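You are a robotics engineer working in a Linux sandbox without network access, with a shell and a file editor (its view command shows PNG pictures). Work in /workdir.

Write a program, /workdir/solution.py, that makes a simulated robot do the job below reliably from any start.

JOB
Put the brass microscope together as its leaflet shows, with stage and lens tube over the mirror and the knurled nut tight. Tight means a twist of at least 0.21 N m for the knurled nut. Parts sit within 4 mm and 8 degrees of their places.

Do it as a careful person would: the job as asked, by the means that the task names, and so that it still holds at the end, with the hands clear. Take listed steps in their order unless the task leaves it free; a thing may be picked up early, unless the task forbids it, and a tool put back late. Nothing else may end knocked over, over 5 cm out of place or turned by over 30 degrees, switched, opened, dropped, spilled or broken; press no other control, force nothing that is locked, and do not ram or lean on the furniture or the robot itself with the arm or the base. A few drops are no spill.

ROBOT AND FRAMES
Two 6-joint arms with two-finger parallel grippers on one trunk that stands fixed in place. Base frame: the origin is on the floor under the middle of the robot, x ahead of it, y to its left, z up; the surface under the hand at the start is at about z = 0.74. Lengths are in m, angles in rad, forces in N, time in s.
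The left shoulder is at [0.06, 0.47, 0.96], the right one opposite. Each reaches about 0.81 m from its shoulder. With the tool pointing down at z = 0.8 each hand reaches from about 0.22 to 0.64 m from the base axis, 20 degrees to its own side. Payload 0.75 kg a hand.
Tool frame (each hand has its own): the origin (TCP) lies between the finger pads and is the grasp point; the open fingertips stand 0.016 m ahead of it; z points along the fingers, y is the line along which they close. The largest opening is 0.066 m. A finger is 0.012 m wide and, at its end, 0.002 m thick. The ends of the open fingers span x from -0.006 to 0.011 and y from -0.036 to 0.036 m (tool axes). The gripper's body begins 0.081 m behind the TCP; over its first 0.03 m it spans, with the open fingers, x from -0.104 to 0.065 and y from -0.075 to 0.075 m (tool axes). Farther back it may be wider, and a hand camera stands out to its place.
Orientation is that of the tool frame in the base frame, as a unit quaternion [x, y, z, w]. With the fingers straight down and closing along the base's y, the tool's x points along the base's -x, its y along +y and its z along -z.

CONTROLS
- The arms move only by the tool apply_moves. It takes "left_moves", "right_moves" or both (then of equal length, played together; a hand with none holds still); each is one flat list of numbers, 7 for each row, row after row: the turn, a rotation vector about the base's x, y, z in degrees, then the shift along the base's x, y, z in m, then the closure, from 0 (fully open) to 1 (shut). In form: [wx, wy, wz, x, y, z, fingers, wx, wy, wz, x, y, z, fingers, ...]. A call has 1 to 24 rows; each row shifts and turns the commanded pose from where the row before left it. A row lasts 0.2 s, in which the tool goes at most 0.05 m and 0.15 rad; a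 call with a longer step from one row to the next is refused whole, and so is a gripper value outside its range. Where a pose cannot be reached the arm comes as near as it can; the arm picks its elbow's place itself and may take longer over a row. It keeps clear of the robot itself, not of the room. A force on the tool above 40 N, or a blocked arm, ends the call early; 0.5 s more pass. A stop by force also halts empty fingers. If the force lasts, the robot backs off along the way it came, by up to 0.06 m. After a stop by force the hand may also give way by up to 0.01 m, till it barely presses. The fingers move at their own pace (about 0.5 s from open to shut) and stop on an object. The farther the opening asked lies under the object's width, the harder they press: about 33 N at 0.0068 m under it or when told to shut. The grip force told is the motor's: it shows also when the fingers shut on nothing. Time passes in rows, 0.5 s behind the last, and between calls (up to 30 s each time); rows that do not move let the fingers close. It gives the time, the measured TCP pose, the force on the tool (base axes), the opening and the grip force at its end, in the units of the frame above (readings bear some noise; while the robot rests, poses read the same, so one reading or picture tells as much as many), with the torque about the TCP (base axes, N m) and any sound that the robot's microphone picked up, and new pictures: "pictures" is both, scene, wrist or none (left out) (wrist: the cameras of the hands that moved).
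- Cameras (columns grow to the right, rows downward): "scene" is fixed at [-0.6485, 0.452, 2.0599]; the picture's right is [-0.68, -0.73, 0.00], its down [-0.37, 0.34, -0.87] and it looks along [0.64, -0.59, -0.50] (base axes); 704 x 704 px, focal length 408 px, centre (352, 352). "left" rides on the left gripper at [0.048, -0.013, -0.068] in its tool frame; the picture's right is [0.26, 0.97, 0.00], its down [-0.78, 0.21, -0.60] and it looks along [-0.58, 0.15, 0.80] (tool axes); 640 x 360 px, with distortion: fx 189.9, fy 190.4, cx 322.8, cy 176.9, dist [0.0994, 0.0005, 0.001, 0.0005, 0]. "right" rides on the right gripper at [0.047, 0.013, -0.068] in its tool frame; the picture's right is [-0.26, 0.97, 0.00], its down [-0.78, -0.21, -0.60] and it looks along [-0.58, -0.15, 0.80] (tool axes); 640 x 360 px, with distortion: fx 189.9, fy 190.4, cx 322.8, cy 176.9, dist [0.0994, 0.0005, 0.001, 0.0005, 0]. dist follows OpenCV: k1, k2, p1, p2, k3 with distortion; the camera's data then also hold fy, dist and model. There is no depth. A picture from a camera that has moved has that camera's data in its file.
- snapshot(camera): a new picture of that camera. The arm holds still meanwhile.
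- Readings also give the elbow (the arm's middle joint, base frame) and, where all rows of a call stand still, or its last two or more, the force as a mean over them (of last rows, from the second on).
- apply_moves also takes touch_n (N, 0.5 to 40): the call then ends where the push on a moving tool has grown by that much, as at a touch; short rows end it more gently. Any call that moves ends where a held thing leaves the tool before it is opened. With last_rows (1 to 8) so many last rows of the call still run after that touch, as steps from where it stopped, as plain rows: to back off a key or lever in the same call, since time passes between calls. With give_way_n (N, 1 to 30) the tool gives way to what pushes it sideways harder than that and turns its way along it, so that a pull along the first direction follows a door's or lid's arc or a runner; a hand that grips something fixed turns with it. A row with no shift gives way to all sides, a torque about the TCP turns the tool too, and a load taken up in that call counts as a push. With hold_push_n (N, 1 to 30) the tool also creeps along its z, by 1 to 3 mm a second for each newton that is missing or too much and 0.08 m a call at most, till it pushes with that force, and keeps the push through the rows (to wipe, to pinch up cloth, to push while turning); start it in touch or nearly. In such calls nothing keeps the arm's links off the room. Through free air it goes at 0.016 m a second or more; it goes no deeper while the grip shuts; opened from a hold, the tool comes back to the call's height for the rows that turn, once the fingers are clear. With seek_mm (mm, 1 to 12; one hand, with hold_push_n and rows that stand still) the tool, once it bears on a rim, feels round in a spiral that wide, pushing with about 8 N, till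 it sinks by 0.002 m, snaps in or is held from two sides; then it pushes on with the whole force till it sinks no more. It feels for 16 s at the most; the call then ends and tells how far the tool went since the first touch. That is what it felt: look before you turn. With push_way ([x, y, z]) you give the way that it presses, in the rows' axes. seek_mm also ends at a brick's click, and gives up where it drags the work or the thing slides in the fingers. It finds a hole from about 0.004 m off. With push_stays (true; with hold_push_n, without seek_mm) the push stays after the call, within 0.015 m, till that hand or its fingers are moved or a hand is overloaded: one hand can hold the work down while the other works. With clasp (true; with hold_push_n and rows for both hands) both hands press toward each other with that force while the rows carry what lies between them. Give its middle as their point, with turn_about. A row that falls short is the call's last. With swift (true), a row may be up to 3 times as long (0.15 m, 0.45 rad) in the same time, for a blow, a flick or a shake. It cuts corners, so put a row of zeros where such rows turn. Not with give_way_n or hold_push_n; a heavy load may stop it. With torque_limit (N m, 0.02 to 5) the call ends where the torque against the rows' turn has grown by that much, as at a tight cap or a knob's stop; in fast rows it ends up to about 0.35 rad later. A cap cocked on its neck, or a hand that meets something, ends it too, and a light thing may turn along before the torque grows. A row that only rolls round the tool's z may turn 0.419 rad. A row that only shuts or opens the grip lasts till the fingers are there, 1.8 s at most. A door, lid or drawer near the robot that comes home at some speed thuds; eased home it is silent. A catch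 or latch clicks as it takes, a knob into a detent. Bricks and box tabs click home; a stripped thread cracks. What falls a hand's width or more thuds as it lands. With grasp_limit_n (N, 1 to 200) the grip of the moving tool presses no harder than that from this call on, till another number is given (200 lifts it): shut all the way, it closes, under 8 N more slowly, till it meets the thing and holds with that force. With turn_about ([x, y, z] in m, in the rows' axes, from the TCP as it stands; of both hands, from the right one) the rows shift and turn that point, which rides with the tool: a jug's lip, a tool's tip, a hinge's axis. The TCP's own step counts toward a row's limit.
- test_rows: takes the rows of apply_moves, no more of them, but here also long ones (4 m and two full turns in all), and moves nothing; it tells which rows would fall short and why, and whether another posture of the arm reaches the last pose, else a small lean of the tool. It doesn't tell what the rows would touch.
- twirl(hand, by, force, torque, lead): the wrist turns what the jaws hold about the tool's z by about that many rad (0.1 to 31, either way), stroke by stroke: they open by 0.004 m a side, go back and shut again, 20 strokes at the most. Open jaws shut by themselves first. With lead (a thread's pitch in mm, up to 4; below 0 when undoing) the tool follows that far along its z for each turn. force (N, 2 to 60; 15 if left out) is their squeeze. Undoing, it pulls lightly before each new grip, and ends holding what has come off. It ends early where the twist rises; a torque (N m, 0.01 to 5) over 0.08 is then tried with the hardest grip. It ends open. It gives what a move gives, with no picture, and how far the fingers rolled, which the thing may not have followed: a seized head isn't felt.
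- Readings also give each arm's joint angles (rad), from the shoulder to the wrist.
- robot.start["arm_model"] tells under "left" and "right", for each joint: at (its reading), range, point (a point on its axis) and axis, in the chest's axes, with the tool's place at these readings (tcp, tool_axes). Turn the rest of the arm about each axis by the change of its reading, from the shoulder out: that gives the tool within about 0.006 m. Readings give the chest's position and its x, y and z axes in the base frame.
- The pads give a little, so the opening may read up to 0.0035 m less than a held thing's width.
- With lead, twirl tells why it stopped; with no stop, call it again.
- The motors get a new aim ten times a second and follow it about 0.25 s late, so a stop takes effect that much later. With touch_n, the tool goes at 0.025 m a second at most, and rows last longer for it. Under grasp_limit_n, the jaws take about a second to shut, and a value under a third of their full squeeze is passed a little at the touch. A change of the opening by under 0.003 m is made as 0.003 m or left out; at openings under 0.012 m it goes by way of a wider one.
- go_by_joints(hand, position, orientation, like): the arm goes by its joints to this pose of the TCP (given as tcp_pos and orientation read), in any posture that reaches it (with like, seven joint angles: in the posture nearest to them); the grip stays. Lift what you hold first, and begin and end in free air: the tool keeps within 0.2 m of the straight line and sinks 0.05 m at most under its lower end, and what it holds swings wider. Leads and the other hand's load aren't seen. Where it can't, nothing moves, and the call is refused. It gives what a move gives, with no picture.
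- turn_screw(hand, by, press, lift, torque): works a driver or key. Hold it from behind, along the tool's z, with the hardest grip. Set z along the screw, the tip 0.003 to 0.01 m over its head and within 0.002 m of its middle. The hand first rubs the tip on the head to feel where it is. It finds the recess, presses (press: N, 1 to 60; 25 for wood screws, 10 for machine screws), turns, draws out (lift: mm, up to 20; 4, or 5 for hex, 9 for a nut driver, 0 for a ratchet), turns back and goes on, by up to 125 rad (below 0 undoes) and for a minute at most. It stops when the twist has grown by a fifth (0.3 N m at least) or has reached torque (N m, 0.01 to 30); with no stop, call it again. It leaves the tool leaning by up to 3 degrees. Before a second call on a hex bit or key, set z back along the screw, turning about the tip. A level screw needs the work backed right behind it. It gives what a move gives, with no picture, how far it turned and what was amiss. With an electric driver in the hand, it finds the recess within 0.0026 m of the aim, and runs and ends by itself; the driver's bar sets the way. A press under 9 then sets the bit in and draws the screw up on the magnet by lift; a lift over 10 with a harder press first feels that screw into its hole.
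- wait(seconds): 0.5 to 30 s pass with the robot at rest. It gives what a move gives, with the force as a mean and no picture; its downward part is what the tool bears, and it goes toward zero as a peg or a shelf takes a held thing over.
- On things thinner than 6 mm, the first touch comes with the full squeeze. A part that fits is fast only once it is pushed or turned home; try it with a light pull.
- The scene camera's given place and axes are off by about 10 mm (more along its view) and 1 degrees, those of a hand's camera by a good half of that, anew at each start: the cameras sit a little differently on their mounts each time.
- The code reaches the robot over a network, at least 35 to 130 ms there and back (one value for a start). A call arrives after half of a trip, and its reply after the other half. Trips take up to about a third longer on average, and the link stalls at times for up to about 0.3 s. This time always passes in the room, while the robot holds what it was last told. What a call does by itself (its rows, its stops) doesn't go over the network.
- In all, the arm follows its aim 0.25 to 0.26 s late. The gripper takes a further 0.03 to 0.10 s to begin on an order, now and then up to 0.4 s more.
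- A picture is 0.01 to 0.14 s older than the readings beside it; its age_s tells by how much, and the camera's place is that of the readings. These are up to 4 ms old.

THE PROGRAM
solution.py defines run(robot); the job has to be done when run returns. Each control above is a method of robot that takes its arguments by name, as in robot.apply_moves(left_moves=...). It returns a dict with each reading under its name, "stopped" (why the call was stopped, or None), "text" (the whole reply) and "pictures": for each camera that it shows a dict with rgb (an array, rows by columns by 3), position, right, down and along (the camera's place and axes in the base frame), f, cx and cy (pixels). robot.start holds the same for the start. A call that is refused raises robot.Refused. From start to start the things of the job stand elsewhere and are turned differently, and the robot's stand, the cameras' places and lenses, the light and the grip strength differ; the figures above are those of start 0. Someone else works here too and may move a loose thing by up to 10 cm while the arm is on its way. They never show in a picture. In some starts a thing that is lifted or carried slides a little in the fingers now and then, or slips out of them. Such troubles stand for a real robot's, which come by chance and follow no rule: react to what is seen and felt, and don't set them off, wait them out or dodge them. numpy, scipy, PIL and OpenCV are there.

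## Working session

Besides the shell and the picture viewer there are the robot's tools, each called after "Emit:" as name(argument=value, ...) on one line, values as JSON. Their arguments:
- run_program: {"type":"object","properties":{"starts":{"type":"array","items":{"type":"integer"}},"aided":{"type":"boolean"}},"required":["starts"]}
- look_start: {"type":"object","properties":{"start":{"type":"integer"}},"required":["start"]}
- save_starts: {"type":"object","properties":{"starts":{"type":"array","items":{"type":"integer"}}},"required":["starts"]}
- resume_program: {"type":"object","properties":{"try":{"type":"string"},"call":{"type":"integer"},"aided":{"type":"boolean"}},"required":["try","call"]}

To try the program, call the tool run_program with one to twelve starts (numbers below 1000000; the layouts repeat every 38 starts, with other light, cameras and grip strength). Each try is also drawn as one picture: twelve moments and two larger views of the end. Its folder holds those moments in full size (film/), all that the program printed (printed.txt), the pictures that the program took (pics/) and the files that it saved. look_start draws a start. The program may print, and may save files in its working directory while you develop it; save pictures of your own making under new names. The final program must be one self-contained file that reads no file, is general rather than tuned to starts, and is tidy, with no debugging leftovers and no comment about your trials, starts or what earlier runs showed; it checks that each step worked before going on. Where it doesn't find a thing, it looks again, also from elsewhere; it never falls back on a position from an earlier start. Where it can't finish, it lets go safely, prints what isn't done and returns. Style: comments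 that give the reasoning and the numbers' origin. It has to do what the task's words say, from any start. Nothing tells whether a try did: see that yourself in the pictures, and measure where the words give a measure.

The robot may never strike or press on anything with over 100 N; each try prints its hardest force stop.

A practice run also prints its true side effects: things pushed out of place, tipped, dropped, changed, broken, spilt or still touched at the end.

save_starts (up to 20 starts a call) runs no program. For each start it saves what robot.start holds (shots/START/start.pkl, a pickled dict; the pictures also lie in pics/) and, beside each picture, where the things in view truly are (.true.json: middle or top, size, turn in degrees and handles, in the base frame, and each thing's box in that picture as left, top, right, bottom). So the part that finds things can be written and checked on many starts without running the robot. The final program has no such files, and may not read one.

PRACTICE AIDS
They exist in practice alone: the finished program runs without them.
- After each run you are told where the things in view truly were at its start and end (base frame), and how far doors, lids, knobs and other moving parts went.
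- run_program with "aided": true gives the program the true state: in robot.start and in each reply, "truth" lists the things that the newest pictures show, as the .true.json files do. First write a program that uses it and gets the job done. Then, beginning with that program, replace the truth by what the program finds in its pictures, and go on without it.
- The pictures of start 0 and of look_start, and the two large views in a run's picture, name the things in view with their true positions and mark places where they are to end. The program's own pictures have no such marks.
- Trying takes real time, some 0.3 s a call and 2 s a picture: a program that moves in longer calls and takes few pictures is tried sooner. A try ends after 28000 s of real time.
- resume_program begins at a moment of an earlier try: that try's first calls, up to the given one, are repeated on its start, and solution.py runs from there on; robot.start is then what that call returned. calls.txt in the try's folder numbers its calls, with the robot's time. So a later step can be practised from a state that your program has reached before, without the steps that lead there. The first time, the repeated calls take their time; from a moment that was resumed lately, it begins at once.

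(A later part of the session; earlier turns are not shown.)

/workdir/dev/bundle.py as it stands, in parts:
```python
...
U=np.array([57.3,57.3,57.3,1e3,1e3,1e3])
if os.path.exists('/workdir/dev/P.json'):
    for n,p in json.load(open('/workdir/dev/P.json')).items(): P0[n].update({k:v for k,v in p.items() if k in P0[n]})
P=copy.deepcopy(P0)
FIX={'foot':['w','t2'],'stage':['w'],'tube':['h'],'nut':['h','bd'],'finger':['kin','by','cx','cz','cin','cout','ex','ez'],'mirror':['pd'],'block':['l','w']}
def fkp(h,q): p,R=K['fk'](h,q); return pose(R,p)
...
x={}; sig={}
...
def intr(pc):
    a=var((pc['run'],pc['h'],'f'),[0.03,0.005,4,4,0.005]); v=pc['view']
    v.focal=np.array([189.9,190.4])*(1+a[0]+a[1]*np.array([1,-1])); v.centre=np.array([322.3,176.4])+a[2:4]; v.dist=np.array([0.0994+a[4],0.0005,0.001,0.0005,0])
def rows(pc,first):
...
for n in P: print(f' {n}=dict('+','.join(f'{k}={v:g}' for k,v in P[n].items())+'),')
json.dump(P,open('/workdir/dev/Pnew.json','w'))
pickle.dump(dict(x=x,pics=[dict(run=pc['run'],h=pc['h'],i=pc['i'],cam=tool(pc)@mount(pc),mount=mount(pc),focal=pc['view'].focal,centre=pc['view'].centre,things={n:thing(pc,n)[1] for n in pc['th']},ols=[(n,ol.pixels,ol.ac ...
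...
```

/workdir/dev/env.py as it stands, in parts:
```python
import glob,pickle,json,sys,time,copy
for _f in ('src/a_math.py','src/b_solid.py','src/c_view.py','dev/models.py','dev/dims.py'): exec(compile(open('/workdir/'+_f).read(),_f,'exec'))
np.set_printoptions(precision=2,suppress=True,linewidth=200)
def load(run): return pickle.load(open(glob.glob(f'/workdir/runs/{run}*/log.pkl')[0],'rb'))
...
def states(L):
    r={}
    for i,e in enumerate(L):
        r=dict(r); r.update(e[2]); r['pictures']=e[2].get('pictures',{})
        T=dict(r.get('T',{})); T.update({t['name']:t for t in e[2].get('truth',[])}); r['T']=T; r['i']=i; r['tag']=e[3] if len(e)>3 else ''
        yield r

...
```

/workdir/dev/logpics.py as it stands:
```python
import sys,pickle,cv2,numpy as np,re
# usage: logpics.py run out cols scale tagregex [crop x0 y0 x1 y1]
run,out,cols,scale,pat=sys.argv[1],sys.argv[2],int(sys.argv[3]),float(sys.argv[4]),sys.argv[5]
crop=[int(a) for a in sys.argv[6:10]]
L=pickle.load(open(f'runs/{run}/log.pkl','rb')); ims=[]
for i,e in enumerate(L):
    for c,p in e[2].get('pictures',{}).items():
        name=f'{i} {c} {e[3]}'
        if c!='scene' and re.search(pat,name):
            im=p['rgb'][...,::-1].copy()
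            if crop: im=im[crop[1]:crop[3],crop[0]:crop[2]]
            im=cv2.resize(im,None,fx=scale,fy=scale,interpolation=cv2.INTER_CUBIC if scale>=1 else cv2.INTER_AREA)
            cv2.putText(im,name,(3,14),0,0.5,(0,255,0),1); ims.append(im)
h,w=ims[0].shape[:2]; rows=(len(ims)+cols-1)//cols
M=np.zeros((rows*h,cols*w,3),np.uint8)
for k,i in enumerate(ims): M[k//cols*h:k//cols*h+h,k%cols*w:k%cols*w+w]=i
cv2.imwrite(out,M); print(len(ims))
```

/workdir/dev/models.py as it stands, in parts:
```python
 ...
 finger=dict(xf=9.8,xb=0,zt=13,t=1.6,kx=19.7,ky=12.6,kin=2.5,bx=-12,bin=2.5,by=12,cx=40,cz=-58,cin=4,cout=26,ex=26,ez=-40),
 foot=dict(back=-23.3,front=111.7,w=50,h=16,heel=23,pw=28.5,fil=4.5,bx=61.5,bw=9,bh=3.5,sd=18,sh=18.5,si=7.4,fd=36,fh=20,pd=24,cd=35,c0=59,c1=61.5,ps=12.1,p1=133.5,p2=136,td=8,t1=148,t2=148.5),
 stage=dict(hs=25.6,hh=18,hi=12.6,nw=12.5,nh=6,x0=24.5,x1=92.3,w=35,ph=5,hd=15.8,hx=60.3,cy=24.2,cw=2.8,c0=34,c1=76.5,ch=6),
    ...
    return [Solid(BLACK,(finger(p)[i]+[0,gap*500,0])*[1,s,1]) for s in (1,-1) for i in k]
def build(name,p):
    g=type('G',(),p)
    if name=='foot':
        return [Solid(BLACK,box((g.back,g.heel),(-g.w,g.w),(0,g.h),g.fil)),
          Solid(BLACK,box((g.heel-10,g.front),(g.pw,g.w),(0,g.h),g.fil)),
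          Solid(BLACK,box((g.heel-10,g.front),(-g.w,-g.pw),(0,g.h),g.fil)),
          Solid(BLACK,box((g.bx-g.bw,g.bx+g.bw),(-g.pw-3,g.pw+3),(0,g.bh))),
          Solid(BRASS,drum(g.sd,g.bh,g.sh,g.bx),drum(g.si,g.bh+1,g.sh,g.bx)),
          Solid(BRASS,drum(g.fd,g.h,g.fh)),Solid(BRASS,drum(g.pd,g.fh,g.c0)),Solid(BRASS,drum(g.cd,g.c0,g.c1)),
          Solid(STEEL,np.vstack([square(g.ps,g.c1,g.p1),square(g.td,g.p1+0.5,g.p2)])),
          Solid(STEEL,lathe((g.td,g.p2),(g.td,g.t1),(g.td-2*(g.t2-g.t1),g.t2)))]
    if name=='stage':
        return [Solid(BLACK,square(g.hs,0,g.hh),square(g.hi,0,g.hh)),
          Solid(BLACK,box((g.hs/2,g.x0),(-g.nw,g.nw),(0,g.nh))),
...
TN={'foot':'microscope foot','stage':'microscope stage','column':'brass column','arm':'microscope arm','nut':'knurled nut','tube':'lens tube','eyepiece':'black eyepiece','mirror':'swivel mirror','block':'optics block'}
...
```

View /workdir/pics/f.png

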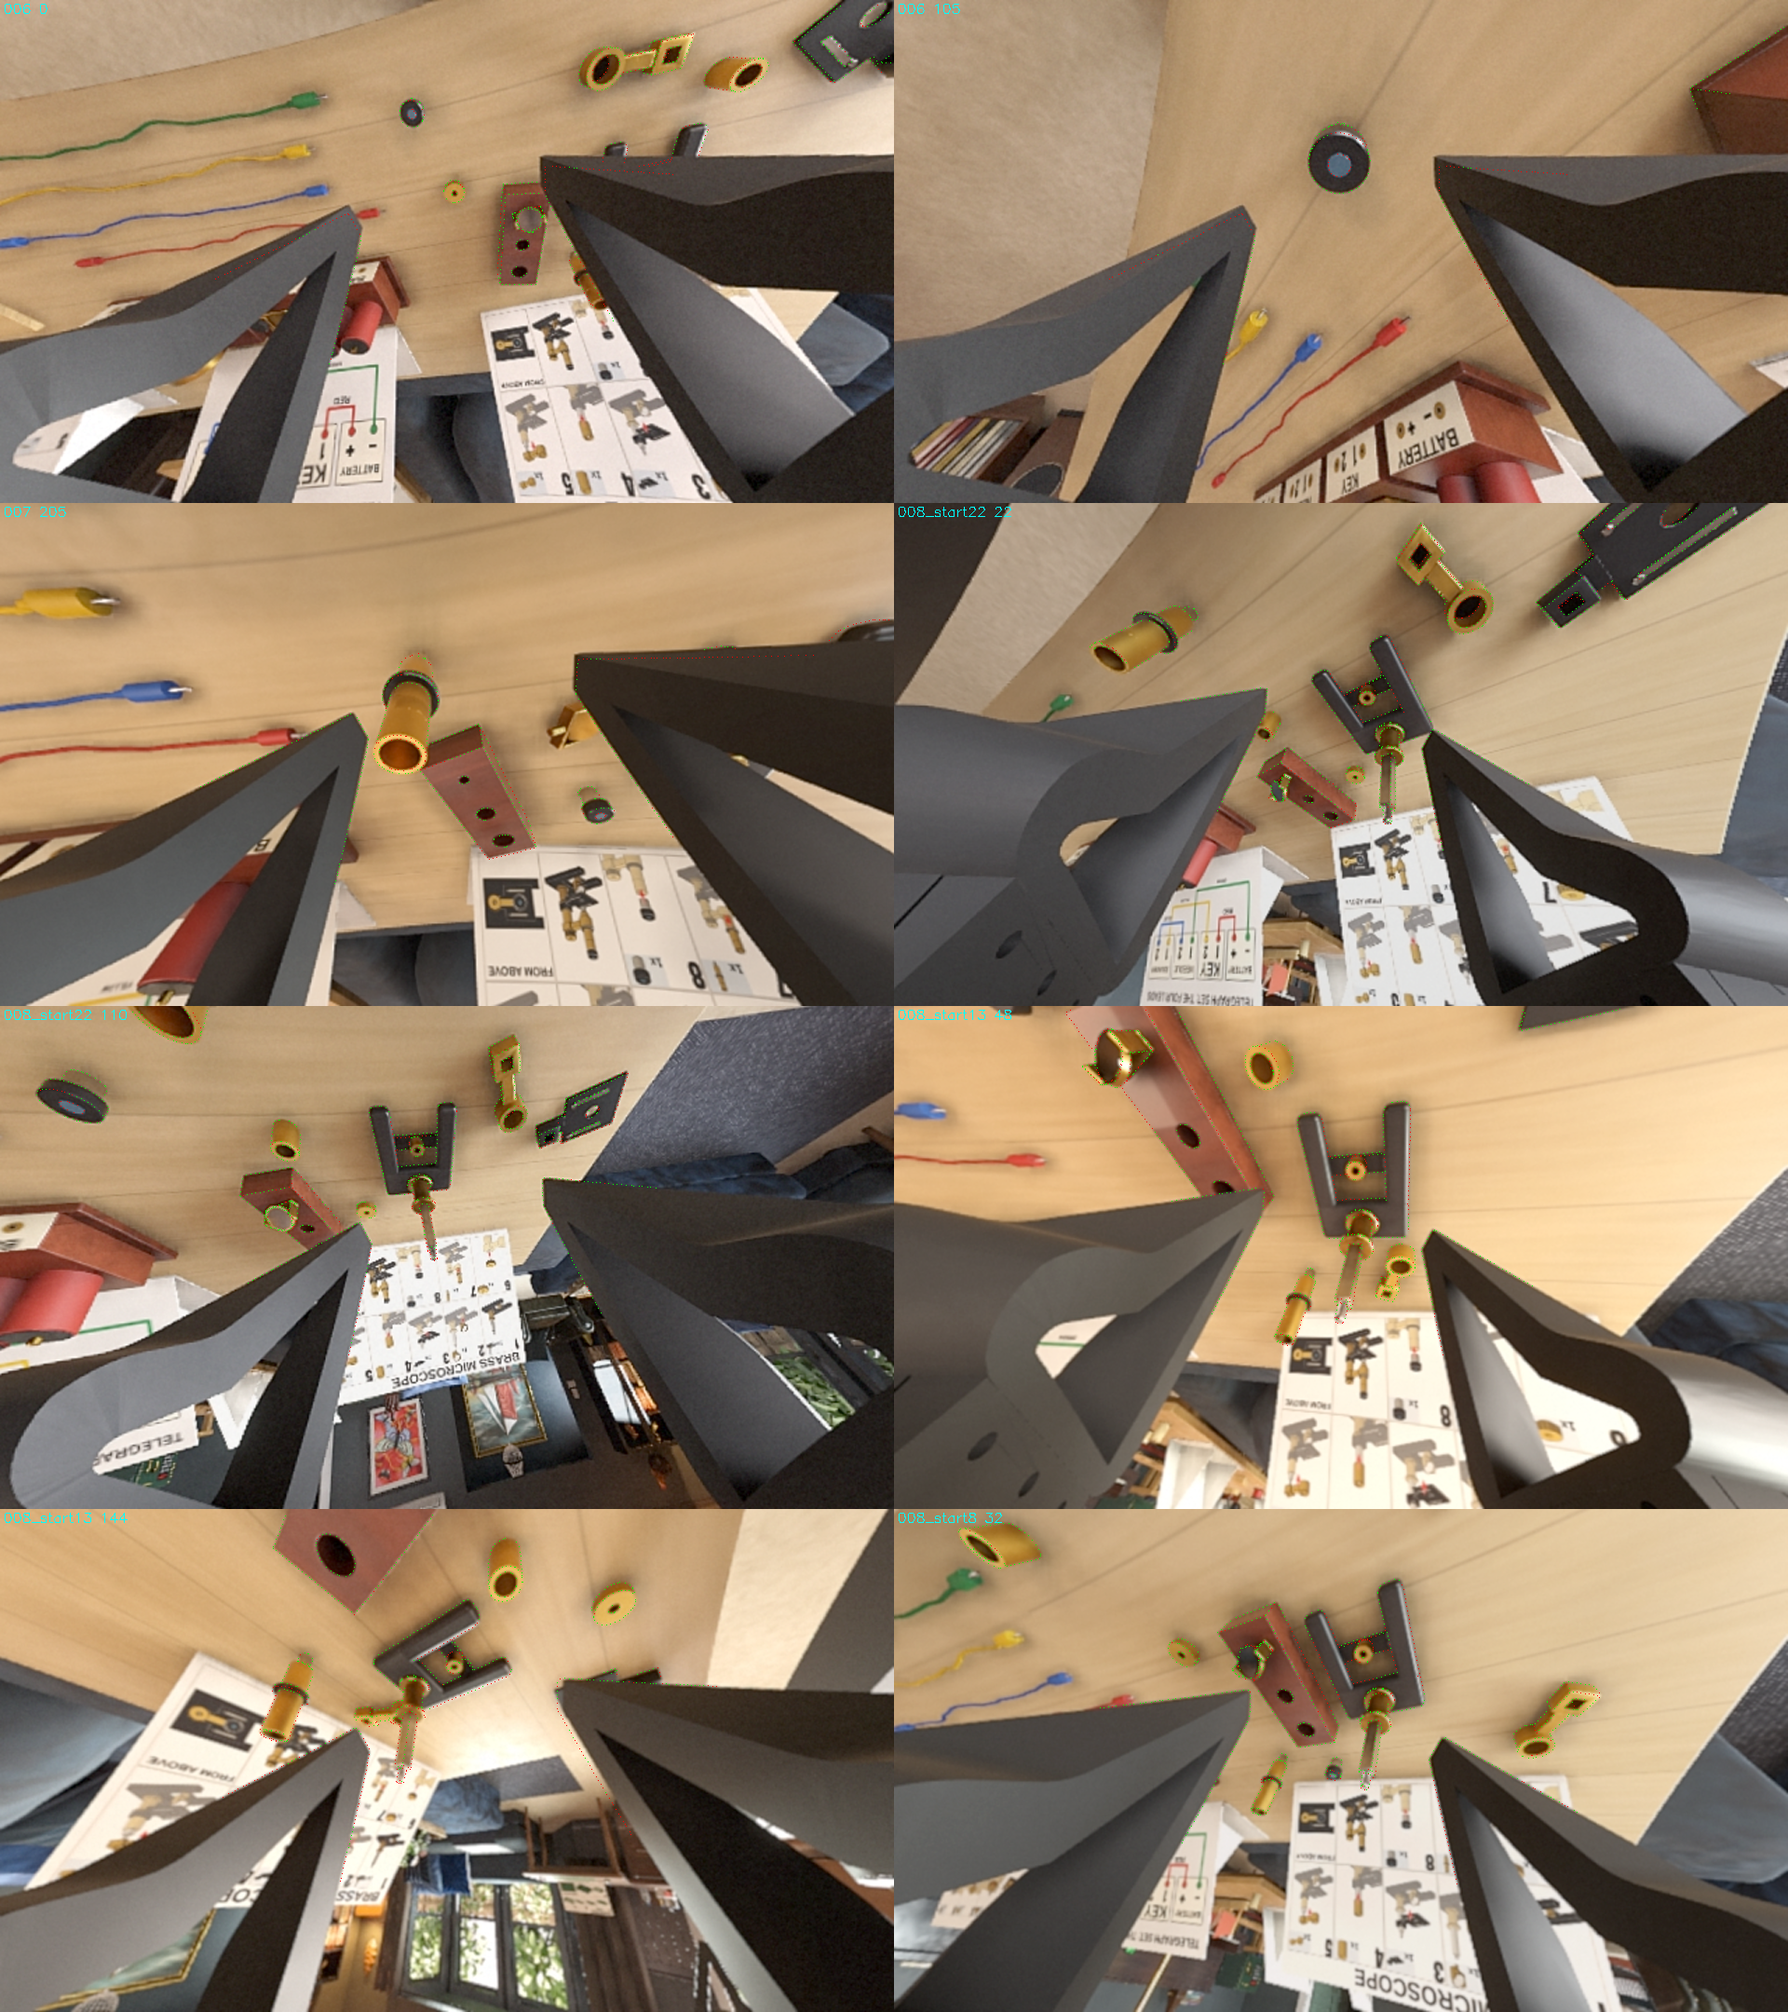

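```bash
cd /workdir; cat > /tmp/t.py <<'EOF'
exec(open('/workdir/dev/env.py').read())
L=load('007')
for r in states(L):
    if r['tag'] in TN and r['pictures']:
        t=[a for a in r['truth'] if a['name']==TN[r['tag']]]
        h='right' if r['tag'] in('mirror','tube') else 'left'
        if t: print(r['i'],r['tag'],r[h+'_tcp_pos'],r[h+'_finger_gap'],r[h+'_gripper_force'],r[h+'_ft_force'],{k:v for k,v in t[0].items() if k not in('name','box')})
print(L[9][2]['text'])
for t in L[0][2]['truth']: print(t)
EOF
python3 /tmp/t.py; python3 - <<'EOF'
import json,glob
for s in range(38):
    T={}
    for f in glob.glob(f'/workdir/shots/{s}/pics/*.true.json'):
        d=json.load(open(f)); d=d if isinstance(d,list) else d.get('things',d)
        for t in d: T[t['name']]=t
    f=T['microscope foot']['centre']
    print(s,[(n[:9],[round(a-b,3) for a,b in zip(T[n]['centre'],f[:2]+[0])],T[n]['size'],T[n]['yaw']) for n in ('microscope leaflet','telegraph set') if n in T])
EOF
```

```text
4 mirror [0.4291, -0.1373, 0.8478] 0.066 0.2 [0.7, 0.8, 1.7] {'centre': [0.43, -0.136, 0.784], 'size': [0.039, 0.028, 0.045], 'yaw': -57.0, 'tilt': 0, 'foot_top_z': [0.761, 0.806]}
8 mirror [0.43, -0.1357, 0.7995] 0.066 0.1 [1.3, 0.4, 2.1] {'centre': [0.43, -0.136, 0.784], 'size': [0.039, 0.028, 0.045], 'yaw': -57.0, 'tilt': 0, 'foot_top_z': [0.761, 0.806]}
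9 mirror [0.4294, -0.1365, 0.7975] 0.0385 17.9 [2.8, 2.5, 4.8] {'centre': [0.429, -0.136, 0.784], 'size': [0.039, 0.028, 0.045], 'yaw': -57.0, 'tilt': 0, 'foot_top_z': [0.761, 0.806]}
12 mirror [0.3007, -0.0319, 0.9654] 0.0385 17.6 [-0.6, -2.5, -1.6] {'centre': [0.3, -0.029, 0.95], 'size': [0.039, 0.028, 0.045], 'yaw': -91.0, 'tilt': 2, 'foot_top_z': [0.927, 0.973]}
16 mirror [0.3006, -0.0315, 0.9659] 0.0385 18.9 [-0.6, -1.6, -1.9] {'centre': [0.3, -0.029, 0.95], 'size': [0.039, 0.028, 0.045], 'yaw': -90.0, 'tilt': 2, 'foot_top_z': [0.927, 0.974]}
18 mirror [0.2993, -0.0306, 0.9671] 0.0385 18.2 [1.3, 3.2, 0.4] {'centre': [0.299, -0.028, 0.951], 'size': [0.039, 0.028, 0.045], 'yaw': -46.0, 'tilt': 1, 'foot_top_z': [0.929, 0.974]}
20 mirror [0.3088, -0.0398, 0.9664] 0.0385 18.3 [-2.6, -8.1, -5.2] {'centre': [0.309, -0.038, 0.951], 'size': [0.039, 0.028, 0.045], 'yaw': -3.0, 'tilt': 3, 'foot_top_z': [0.927, 0.974]}
22 mirror [0.3016, -0.0323, 0.965] 0.0382 17.3 [1.3, 1.3, -1.1] {'centre': [0.302, -0.028, 0.944], 'size': [0.039, 0.028, 0.045], 'yaw': -133.0, 'tilt': 2, 'foot_top_z': [0.921, 0.968]}
27 mirror [0.3142, -0.0426, 0.9636] 0.0382 17.3 [1.7, -8.8, -2.2] {'centre': [0.314, -0.039, 0.943], 'size': [0.039, 0.028, 0.045], 'yaw': -125.0, 'tilt': 2, 'foot_top_z': [0.92, 0.967]}
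29 mirror [0.3143, -0.0427, 0.9636] 0.0382 17.8 [1.3, -8.9, -1.6] {'centre': [0.314, -0.04, 0.943], 'size': [0.039, 0.028, 0.045], 'yaw': -125.0, 'tilt': 2, 'foot_top_z': [0.92, 0.967]}
34 mirror [0.2873, -0.0208, 0.9682] 0.0382 16.3 [0.2, -2.1, -2.0] {'centre': [0.286, -0.017, 0.947], 'size': [0.039, 0.028, 0.045], 'yaw': -85.0, 'tilt': 2, 'foot_top_z': [0.924, 0.97]}
46 stage [0.3259, 0.273, 0.8089] 0.066 0.0 [1.0, 0.2, 1.3] {'centre': [0.307, 0.315, 0.749], 'size': [0.07, 0.105, 0.018], 'yaw': 136.0, 'tilt': 0, 'foot_top_z': [0.74, 0.758]}
49 stage [0.3259, 0.271, 0.7613] 0.066 0.1 [0.6, 0.0, 1.6] {'centre': [0.271, 0.328, 0.749], 'size': [0.07, 0.105, 0.018], 'yaw': 138.0, 'tilt': 0, 'foot_top_z': [0.74, 0.758]}
50 stage [0.3244, 0.2716, 0.7596] 0.0 0.1 [1.4, 0.4, 2.0] {'centre': [0.271, 0.328, 0.749], 'size': [0.07, 0.105, 0.018], 'yaw': 138.0, 'tilt': 0, 'foot_top_z': [0.74, 0.758]}
53 stage [0.2987, 0.0297, 0.9696] 0.0 0.1 [-3.8, 6.7, -0.7] {'centre': [0.271, 0.328, 0.749], 'size': [0.07, 0.105, 0.018], 'yaw': 138.0, 'tilt': 0, 'foot_top_z': [0.74, 0.758]}
57 stage [0.299, 0.0293, 0.9698] 0.0 0.0 [-3.5, 4.6, -1.9] {'centre': [0.271, 0.328, 0.749], 'size': [0.07, 0.105, 0.018], 'yaw': 138.0, 'tilt': 0, 'foot_top_z': [0.74, 0.758]}
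59 stage [0.3009, 0.0319, 0.9693] 0.0 0.0 [-2.3, 3.6, 0.1] {'centre': [0.271, 0.328, 0.749], 'size': [0.07, 0.105, 0.018], 'yaw': 138.0, 'tilt': 0, 'foot_top_z': [0.74, 0.758]}
61 stage [0.2973, 0.0307, 0.9683] 0.0 0.0 [-3.4, 5.5, -0.5] {'centre': [0.271, 0.328, 0.749], 'size': [0.07, 0.105, 0.018], 'yaw': 138.0, 'tilt': 0, 'foot_top_z': [0.74, 0.758]}
66 stage [0.3368, 0.0662, 0.9671] 0.0 0.0 [-4.4, 7.3, -1.3] {'centre': [0.271, 0.328, 0.749], 'size': [0.07, 0.105, 0.018], 'yaw': 138.0, 'tilt': 0, 'foot_top_z': [0.74, 0.758]}
68 stage [0.3374, 0.0623, 0.9679] 0.0 0.0 [1.0, -1.5, 0.8] {'centre': [0.271, 0.328, 0.749], 'size': [0.07, 0.105, 0.018], 'yaw': 138.0, 'tilt': 0, 'foot_top_z': [0.74, 0.758]}
73 stage [0.3396, 0.066, 0.9676] 0.0 0.0 [-4.6, 5.4, -2.2] {'centre': [0.271, 0.328, 0.749], 'size': [0.07, 0.105, 0.018], 'yaw': 138.0, 'tilt': 0, 'foot_top_z': [0.74, 0.758]}
85 column [0.4388, 0.2328, 0.8171] 0.0655 0.0 [0.0, -0.3, 1.7] {'centre': [0.398, 0.198, 0.757], 'size': [0.025, 0.025, 0.034], 'yaw': -122.0, 'tilt': 0, 'foot_top_z': [0.74, 0.774]}
91 column [0.397, 0.1978, 0.7714] 0.0655 0.0 [0.0, 0.2, 2.1] {'centre': [0.398, 0.198, 0.757], 'size': [0.025, 0.025, 0.034], 'yaw': -122.0, 'tilt': 0, 'foot_top_z': [0.74, 0.774]}
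92 column [0.3964, 0.1977, 0.7706] 0.0226 19.4 [1.0, -0.9, 3.9] {'centre': [0.399, 0.198, 0.757], 'size': [0.025, 0.025, 0.034], 'yaw': -116.0, 'tilt': 1, 'foot_top_z': [0.74, 0.775]}
95 column [0.3375, 0.0658, 0.9691] 0.0226 19.6 [-4.5, 6.1, -3.2] {'centre': [0.338, 0.067, 0.957], 'size': [0.025, 0.025, 0.034], 'yaw': -119.0, 'tilt': 2, 'foot_top_z': [0.94, 0.975]}
99 column [0.3377, 0.0652, 0.9691] 0.0226 19.7 [-3.7, 5.9, -1.8] {'centre': [0.338, 0.067, 0.957], 'size': [0.025, 0.025, 0.034], 'yaw': -119.0, 'tilt': 2, 'foot_top_z': [0.94, 0.975]}
101 column [0.3367, 0.0634, 0.9681] 0.0226 19.0 [-1.5, 2.3, -0.2] {'centre': [0.337, 0.067, 0.956], 'size': [0.025, 0.025, 0.034], 'yaw': -89.0, 'tilt': 3, 'foot_top_z': [0.939, 0.974]}
106 column [0.3472, 0.0711, 0.9685] 0.0226 19.7 [-1.4, 6.2, -1.5] {'centre': [0.347, 0.073, 0.956], 'size': [0.025, 0.025, 0.034], 'yaw': -117.0, 'tilt': 2, 'foot_top_z': [0.939, 0.974]}
108 column [0.3559, 0.0787, 0.9681] 0.0226 20.1 [3.6, 8.4, 1.1] {'centre': [0.356, 0.083, 0.956], 'size': [0.025, 0.025, 0.034], 'yaw': -88.0, 'tilt': 3, 'foot_top_z': [0.939, 0.974]}
113 column [0.3404, 0.0647, 0.9679] 0.0226 19.3 [1.7, -1.7, 1.0] {'centre': [0.341, 0.066, 0.956], 'size': [0.025, 0.025, 0.034], 'yaw': -118.0, 'tilt': 2, 'foot_top_z': [0.939, 0.974]}
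125 arm [0.5315, 0.2747, 0.8048] 0.066 0.0 [0.8, -0.9, 2.2] {'centre': [0.476, 0.268, 0.752], 'size': [0.034, 0.09, 0.024], 'yaw': -146.0, 'tilt': 0, 'foot_top_z': [0.74, 0.764]}
130 arm [0.4943, 0.2424, 0.7642] 0.066 0.1 [0.8, -0.2, 0.9] {'centre': [0.476, 0.268, 0.752], 'size': [0.034, 0.09, 0.024], 'yaw': -146.0, 'tilt': 0, 'foot_top_z': [0.74, 0.764]}
131 arm [0.4938, 0.2425, 0.7631] 0.0255 19.0 [0.4, -0.9, 4.4] {'centre': [0.475, 0.267, 0.753], 'size': [0.034, 0.09, 0.024], 'yaw': -142.0, 'tilt': 3, 'foot_top_z': [0.74, 0.766]}
134 arm [0.3404, 0.0648, 0.9621] 0.0255 19.2 [3.6, -2.8, -0.9] {'centre': [0.307, 0.066, 0.957], 'size': [0.034, 0.09, 0.024], 'yaw': -89.0, 'tilt': 6, 'foot_top_z': [0.94, 0.973]}
138 arm [0.3402, 0.065, 0.9621] 0.0255 19.1 [2.4, -2.9, 0.1] {'centre': [0.307, 0.066, 0.957], 'size': [0.034, 0.09, 0.024], 'yaw': -89.0, 'tilt': 6, 'foot_top_z': [0.94, 0.973]}
140 arm [0.3384, 0.063, 0.9614] 0.0255 18.9 [4.4, -5.7, -0.3] {'centre': [0.314, 0.043, 0.956], 'size': [0.034, 0.09, 0.024], 'yaw': -44.0, 'tilt': 6, 'foot_top_z': [0.939, 0.973]}
142 arm [0.3413, 0.065, 0.9641] 0.0255 19.6 [0.0, -0.2, -2.0] {'centre': [0.316, 0.087, 0.957], 'size': [0.034, 0.09, 0.024], 'yaw': -132.0, 'tilt': 5, 'foot_top_z': [0.942, 0.973]}
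147 arm [0.361, 0.0874, 0.9641] 0.0255 19.5 [-4.1, 20.9, 0.0] {'centre': [0.327, 0.088, 0.958], 'size': [0.034, 0.09, 0.024], 'yaw': -87.0, 'tilt': 6, 'foot_top_z': [0.942, 0.975]}
149 arm [0.3453, 0.0741, 0.9654] 0.0255 19.6 [-1.0, 10.0, 2.4] {'centre': [0.321, 0.054, 0.96], 'size': [0.034, 0.09, 0.024], 'yaw': -44.0, 'tilt': 6, 'foot_top_z': [0.943, 0.977]}
154 arm [0.3405, 0.0656, 0.9664] 0.0255 19.9 [-2.2, 2.4, -2.6] {'centre': [0.307, 0.066, 0.96], 'size': [0.034, 0.09, 0.024], 'yaw': -87.0, 'tilt': 3, 'foot_top_z': [0.945, 0.974]}
166 nut [0.2992, 0.1192, 0.8049] 0.0655 0.1 [0.2, -1.2, 2.4] {'centre': [0.26, 0.086, 0.747], 'size': [0.03, 0.03, 0.015], 'yaw': -38.0, 'tilt': 0, 'foot_top_z': [0.74, 0.755]}
171 nut [0.2608, 0.0854, 0.7615] 0.0655 0.0 [0.6, -0.7, 1.2] {'centre': [0.26, 0.086, 0.747], 'size': [0.03, 0.03, 0.015], 'yaw': -38.0, 'tilt': 0, 'foot_top_z': [0.74, 0.755]}
172 nut [0.2606, 0.0858, 0.7611] 0.0283 19.1 [1.6, -1.9, 6.5] {'centre': [0.26, 0.087, 0.747], 'size': [0.03, 0.03, 0.015], 'yaw': -38.0, 'tilt': 0, 'foot_top_z': [0.74, 0.755]}
175 nut [0.2982, 0.0291, 0.9679] 0.0 11.4 [-3.3, 5.1, -2.1] {'centre': [0.232, 0.083, 0.747], 'size': [0.03, 0.03, 0.015], 'yaw': -45.0, 'tilt': 0, 'foot_top_z': [0.74, 0.755]}
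179 nut [0.2986, 0.0287, 0.9681] 0.0 11.4 [-3.3, 4.4, -0.4] {'centre': [0.232, 0.083, 0.747], 'size': [0.03, 0.03, 0.015], 'yaw': -45.0, 'tilt': 0, 'foot_top_z': [0.74, 0.755]}
181 nut [0.3013, 0.0293, 0.9684] 0.0 11.5 [-1.7, 2.5, -0.1] {'centre': [0.232, 0.083, 0.747], 'size': [0.03, 0.03, 0.015], 'yaw': -45.0, 'tilt': 0, 'foot_top_z': [0.74, 0.755]}
186 nut [0.3388, 0.0583, 0.9679] 0.0 11.8 [3.2, 25.1, 1.1] {'centre': [0.232, 0.083, 0.747], 'size': [0.03, 0.03, 0.015], 'yaw': -45.0, 'tilt': 0, 'foot_top_z': [0.74, 0.755]}
188 nut [0.3389, 0.0584, 0.9679] 0.0 11.8 [2.4, 25.0, 0.3] {'centre': [0.232, 0.083, 0.747], 'size': [0.03, 0.03, 0.015], 'yaw': -45.0, 'tilt': 0, 'foot_top_z': [0.74, 0.755]}
193 nut [0.2628, 0.0031, 0.9702] 0.0 11.8 [-2.5, 5.5, -0.9] {'centre': [0.232, 0.083, 0.747], 'size': [0.03, 0.03, 0.015], 'yaw': -45.0, 'tilt': 0, 'foot_top_z': [0.74, 0.755]}
205 tube [0.2899, -0.1338, 0.8893] 0.066 0.1 [0.9, -0.1, 2.2] {'centre': [0.323, -0.162, 0.795], 'size': [0.034, 0.034, 0.111], 'yaw': 64.0, 'tilt': 0, 'foot_top_z': [0.74, 0.851]}
210 tube [0.3233, -0.1615, 0.8393] 0.066 0.0 [0.9, 0.7, 2.8] {'centre': [0.323, -0.162, 0.795], 'size': [0.034, 0.034, 0.111], 'yaw': 64.0, 'tilt': 0, 'foot_top_z': [0.74, 0.851]}
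211 tube [0.3225, -0.163, 0.8382] 0.0234 17.7 [0.1, -0.8, 4.2] {'centre': [0.323, -0.162, 0.796], 'size': [0.034, 0.034, 0.111], 'yaw': 64.0, 'tilt': 1, 'foot_top_z': [0.74, 0.851]}
214 tube [0.2663, -0.0022, 0.9713] 0.0234 17.7 [-2.4, -6.3, -3.0] {'centre': [0.267, 0.001, 0.927], 'size': [0.034, 0.034, 0.111], 'yaw': 63.0, 'tilt': 2, 'foot_top_z': [0.871, 0.983]}
218 tube [0.2667, -0.0023, 0.9718] 0.0234 17.3 [-2.1, -4.8, -2.1] {'centre': [0.267, 0.0, 0.927], 'size': [0.034, 0.034, 0.111], 'yaw': 63.0, 'tilt': 2, 'foot_top_z': [0.871, 0.983]}
220 tube [0.2913, -0.0145, 0.9725] 0.0234 17.7 [0.4, -14.7, 1.1] {'centre': [0.292, -0.013, 0.927], 'size': [0.034, 0.034, 0.111], 'yaw': 87.0, 'tilt': 3, 'foot_top_z': [0.871, 0.984]}
225 tube [0.3305, -0.0446, 0.9705] 0.0234 17.1 [-4.6, -6.9, -2.7] {'centre': [0.33, -0.044, 0.927], 'size': [0.034, 0.034, 0.111], 'yaw': 51.0, 'tilt': 4, 'foot_top_z': [0.87, 0.984]}
227 tube [0.3336, -0.0433, 0.9696] 0.0234 17.5 [2.3, 2.2, 1.0] {'centre': [0.334, -0.043, 0.926], 'size': [0.034, 0.034, 0.111], 'yaw': 79.0, 'tilt': 4, 'foot_top_z': [0.869, 0.983]}
232 tube [0.3318, -0.0442, 0.9697] 0.0234 18.0 [-3.4, -4.5, -1.4] {'centre': [0.332, -0.043, 0.926], 'size': [0.034, 0.034, 0.111], 'yaw': 51.0, 'tilt': 3, 'foot_top_z': [0.869, 0.983]}
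244 foot [0.4595, 0.0876, 0.9122] 0.066 0.1 [7.6, -6.9, -0.3] {'centre': [0.413, 0.085, 0.814], 'size': [0.1, 0.135, 0.149], 'yaw': -90.0, 'tilt': 0, 'foot_top_z': [0.74, 0.888]}
249 foot [0.4581, 0.0849, 0.8696] 0.066 0.1 [-0.1, -0.6, 2.7] {'centre': [0.413, 0.085, 0.814], 'size': [0.1, 0.135, 0.149], 'yaw': -90.0, 'tilt': 0, 'foot_top_z': [0.74, 0.888]}
250 foot [0.4573, 0.0844, 0.8674] 0.012 32.8 [-2.8, 3.9, -0.2] {'centre': [0.412, 0.086, 0.815], 'size': [0.1, 0.135, 0.149], 'yaw': -90.0, 'tilt': 0, 'foot_top_z': [0.74, 0.889]}
256 foot [0.4516, 0.0888, 0.8902] 0.0117 33.6 [-5.0, 4.6, -16.4] {'centre': [0.414, 0.092, 0.831], 'size': [0.1, 0.135, 0.149], 'yaw': -92.0, 'tilt': 9, 'foot_top_z': [0.747, 0.915]}
257 foot [0.3938, 0.1172, 0.8858] 0.0117 32.8 [11.2, -10.1, -15.0] {'centre': [0.36, 0.12, 0.825], 'size': [0.1, 0.135, 0.149], 'yaw': -91.0, 'tilt': 12, 'foot_top_z': [0.738, 0.911]}
264 foot [0.3948, 0.1132, 0.9332] 0.066 0.0 [0.5, -0.6, -3.4] {'centre': [0.375, 0.119, 0.814], 'size': [0.1, 0.135, 0.149], 'yaw': -92.0, 'tilt': 0, 'foot_top_z': [0.74, 0.888]}
time: 12.7
left_tcp_pos: [0.3002, 0.3197, 1.0047]
left_orientation: [-0.001, 1.0, -0.003, 0.0]
left_ft_force: [2.1, -1.4, 0.8]
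left_mean force: [2.06, -1.83, 0.39]
left_ft_torque: [0.06, -0.02, 0.02]
left_finger_gap: 0.066
left_gripper_force: 0.1
left_joint angles: [0.555, -0.232, 0.0, 2.009, 0.007, 1.363, 0.553]
left_elbow: [0.0509, 0.4761, 1.2661]
right_tcp_pos: [0.4294, -0.1365, 0.7975]
right_orientation: [-0.285, 0.959, 0.009, -0.002]
right_ft_force: [2.8, 2.5, 4.8]
right_mean force: [1.12, 0.94, 3.29]
right_ft_torque: [-0.1, 0.07, 0.01]
right_finger_gap: 0.0385
right_gripper_force: 17.9
right_joint angles: [0.728, 0.702, 0.0, 1.405, 0.019, 1.031, 0.14]
right_elbow: [0.2389, -0.311, 1.1507]
right joints allow a turn about the tool's z of: [2.793, -3.142]
chest position: [-0.0002, 0.0, 0.96]
chest axes: [[1.0, 0.0, 0.0001], [0.0, 1.0, 0.0], [-0.0001, 0.0, 1.0]]
{'name': 'swivel mirror', 'centre': [0.43, -0.136, 0.784], 'size': [0.039, 0.028, 0.045], 'yaw': -57.0, 'tilt': 0, 'foot_top_z': [0.761, 0.806]}
{'name': 'microscope stage', 'centre': [0.355, 0.299, 0.749], 'size': [0.07, 0.105, 0.018], 'yaw': 134.0, 'tilt': 0, 'foot_top_z': [0.74, 0.758]}
{'name': 'brass column', 'centre': [0.398, 0.198, 0.757], 'size': [0.025, 0.025, 0.034], 'yaw': -122.0, 'tilt': 0, 'foot_top_z': [0.74, 0.774]}
{'name': 'microscope arm', 'centre': [0.476, 0.268, 0.752], 'size': [0.034, 0.09, 0.024], 'yaw': -146.0, 'tilt': 0, 'foot_top_z': [0.74, 0.764]}
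{'name': 'lens tube', 'centre': [0.323, -0.162, 0.795], 'size': [0.034, 0.034, 0.111], 'yaw': 64.0, 'tilt': 0, 'foot_top_z': [0.74, 0.851]}
{'name': 'black eyepiece', 'centre': [0.498, -0.006, 0.756], 'size': [0.027, 0.027, 0.033], 'yaw': -49.0, 'tilt': 0, 'foot_top_z': [0.74, 0.773]}
{'name': 'knurled nut', 'centre': [0.26, 0.086, 0.747], 'size': [0.03, 0.03, 0.015], 'yaw': -38.0, 'tilt': 0, 'foot_top_z': [0.74, 0.755]}
{'name': 'optics block', 'centre': [0.483, -0.119, 0.757], 'size': [0.06, 0.17, 0.034], 'yaw': -72.0, 'tilt': 0, 'foot_top_z': [0.74, 0.774]}
{'name': 'microscope foot', 'centre': [0.413, 0.085, 0.814], 'size': [0.1, 0.135, 0.149], 'yaw': -90.0, 'tilt': 0, 'foot_top_z': [0.74, 0.888]}
{'name': 'red plug', 'centre': [0.374, -0.297, 0.747], 'size': [0.014, 0.014, 0.05], 'yaw': 0.0, 'tilt': 90, 'foot_top_z': [0.739, 0.755]}
{'name': 'green plug', 'centre': [0.219, -0.307, 0.747], 'size': [0.014, 0.014, 0.05], 'yaw': 0.0, 'tilt': 90, 'foot_top_z': [0.739, 0.755]}
{'name': 'blue plug', 'centre': [0.324, -0.357, 0.747], 'size': [0.014, 0.014, 0.05], 'yaw': 0.0, 'tilt': 90, 'foot_top_z': [0.739, 0.755]}
{'name': 'yellow plug', 'centre': [0.269, -0.352, 0.747], 'size': [0.014, 0.014, 0.05], 'yaw': 0.0, 'tilt': 90, 'foot_top_z': [0.739, 0.755]}
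{'name': 'microscope leaflet', 'centre': [0.711, 0.052, 0.873], 'size': [0.42, 0.193, 0.265], 'yaw': -97.0, 'tilt': 0, 'foot_top_z': [0.74, 1.005]}
0 [('microscop', [0.301, -0.034, 0.873], [0.42, 0.193, 0.265], -84.0)]
1 []
2 [('microscop', [0.298, -0.033, 0.873], [0.42, 0.193, 0.265], -97.0)]
3 [('microscop', [0.313, -0.101, 0.873], [0.42, 0.193, 0.265], -97.0)]
4 []
5 [('microscop', [0.302, 0.05, 0.873], [0.42, 0.193, 0.265], -87.0)]
6 []
7 []
8 [('microscop', [0.313, -0.018, 0.873], [0.42, 0.193, 0.265], -95.0)]
9 []
10 []
11 []
12 [('microscop', [0.329, -0.062, 0.873], [0.42, 0.193, 0.265], -89.0)]
13 []
14 []
15 [('microscop', [0.275, -0.008, 0.873], [0.42, 0.193, 0.265], -88.0)]
16 [('microscop', [0.291, 0.072, 0.873], [0.42, 0.193, 0.265], -89.0)]
17 [('microscop', [0.27, -0.03, 0.873], [0.42, 0.193, 0.265], -88.0)]
18 []
19 []
20 [('telegraph', [0.109, -0.65, 0.813], [0.53, 0.125, 0.147], -90.0)]
21 [('microscop', [0.317, -0.126, 0.873], [0.42, 0.193, 0.265], -97.0), ('telegraph', [0.11, -0.65, 0.813], [0.53, 0.125, 0.147], -90.0)]
22 []
23 []
24 []
25 []
26 []
27 [('microscop', [0.3, 0.002, 0.873], [0.42, 0.193, 0.265], -89.0)]
28 []
29 []
30 [('microscop', [0.284, 0.031, 0.873], [0.42, 0.193, 0.265], -88.0)]
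31 []
32 []
33 []
34 [('microscop', [0.278, -0.006, 0.873], [0.42, 0.193, 0.265], -93.0)]
35 []
36 [('microscop', [0.251, 0.163, 0.873], [0.42, 0.193, 0.265], -45.0)]
37 []
```

```bash
cd /workdir; python3 - <<'EOF'
import json
P=json.load(open('dev/Pnew.json'))
P['finger'].update(ky=13,t=1.6); P['mirror'].update(t=2,b0=14,b1=16.3)
P['foot'].update(fil=5,h=17.5,fb=4,fc=5,hfil=4,hfb=4,hfc=4,hh=17.5,hw=50)
json.dump(P,open('dev/P.json','w'))
s=open('dev/models.py').read()
s=s.replace("foot=dict(back","foot=dict(fb=4,fc=5,hfil=4,hfb=4,hfc=4,hh=17.5,hw=50,back")
s=s.replace("box((g.back,g.heel),(-g.w,g.w),(0,g.h),g.fil)","rbox((g.back,g.heel),(-g.hw,g.hw),g.hh,g.hfil,g.hfb,g.hfc)")
s=s.replace("box((g.heel-10,g.front),(g.pw,g.w),(0,g.h),g.fil)","rbox((g.heel-10,g.front),(g.pw,g.w),g.h,g.fil,g.fb,g.fc)")
s=s.replace("box((g.heel-10,g.front),(-g.w,-g.pw),(0,g.h),g.fil)","rbox((g.heel-10,g.front),(-g.w,-g.pw),g.h,g.fil,g.fb,g.fc)")
s=s.replace("def build(","""def rbox(x,y,h,ft,fb,fc):
    st=np.linspace(0,np.pi/2,4); out=[]
    for f,z0,sz in ((ft,h-ft,1),(fb,fb,-1)):
        for b in st:
            ins=f*(1-np.cos(b)); r=fc*np.cos(b)+0.01
            for a in st:
                for sx,xx in ((-1,x[0]),(1,x[1])):
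                    for sy,yy in ((-1,y[0]),(1,y[1])):
                        out.append((xx-sx*(ins+r-r*np.cos(a)),yy-sy*(ins+r-r*np.sin(a)),z0+sz*f*np.sin(b)))
    return np.array(out)
def build(""")
open('dev/models.py','w').write(s)
s=open('dev/bundle.py').read()
s=s.replace("np.array([322.3,176.4])","np.array([322.6,176.8])").replace("[0.03,0.005,4,4,0.005]","[0.001,0.0003,0.15,0.15,0.0003]").replace("'mirror':['pd']","'mirror':['pd','t','b0']")
open('dev/bundle.py','w').write(s)
EOF
export OMP_NUM_THREADS=1 OPENBLAS_NUM_THREADS=1; nohup python3 dev/bundle.py 006 007 008_start22 008_start13 008_start8 > /tmp/bundle.out 2>&1 &
python3 dev/logpics.py 007_start2 pics/m1.png 4 1.5 '(20|27|29|34) left mirror|(138|142|147|149|154) right arm|232|220|218' 180 0 480 300
```

```text
12
```

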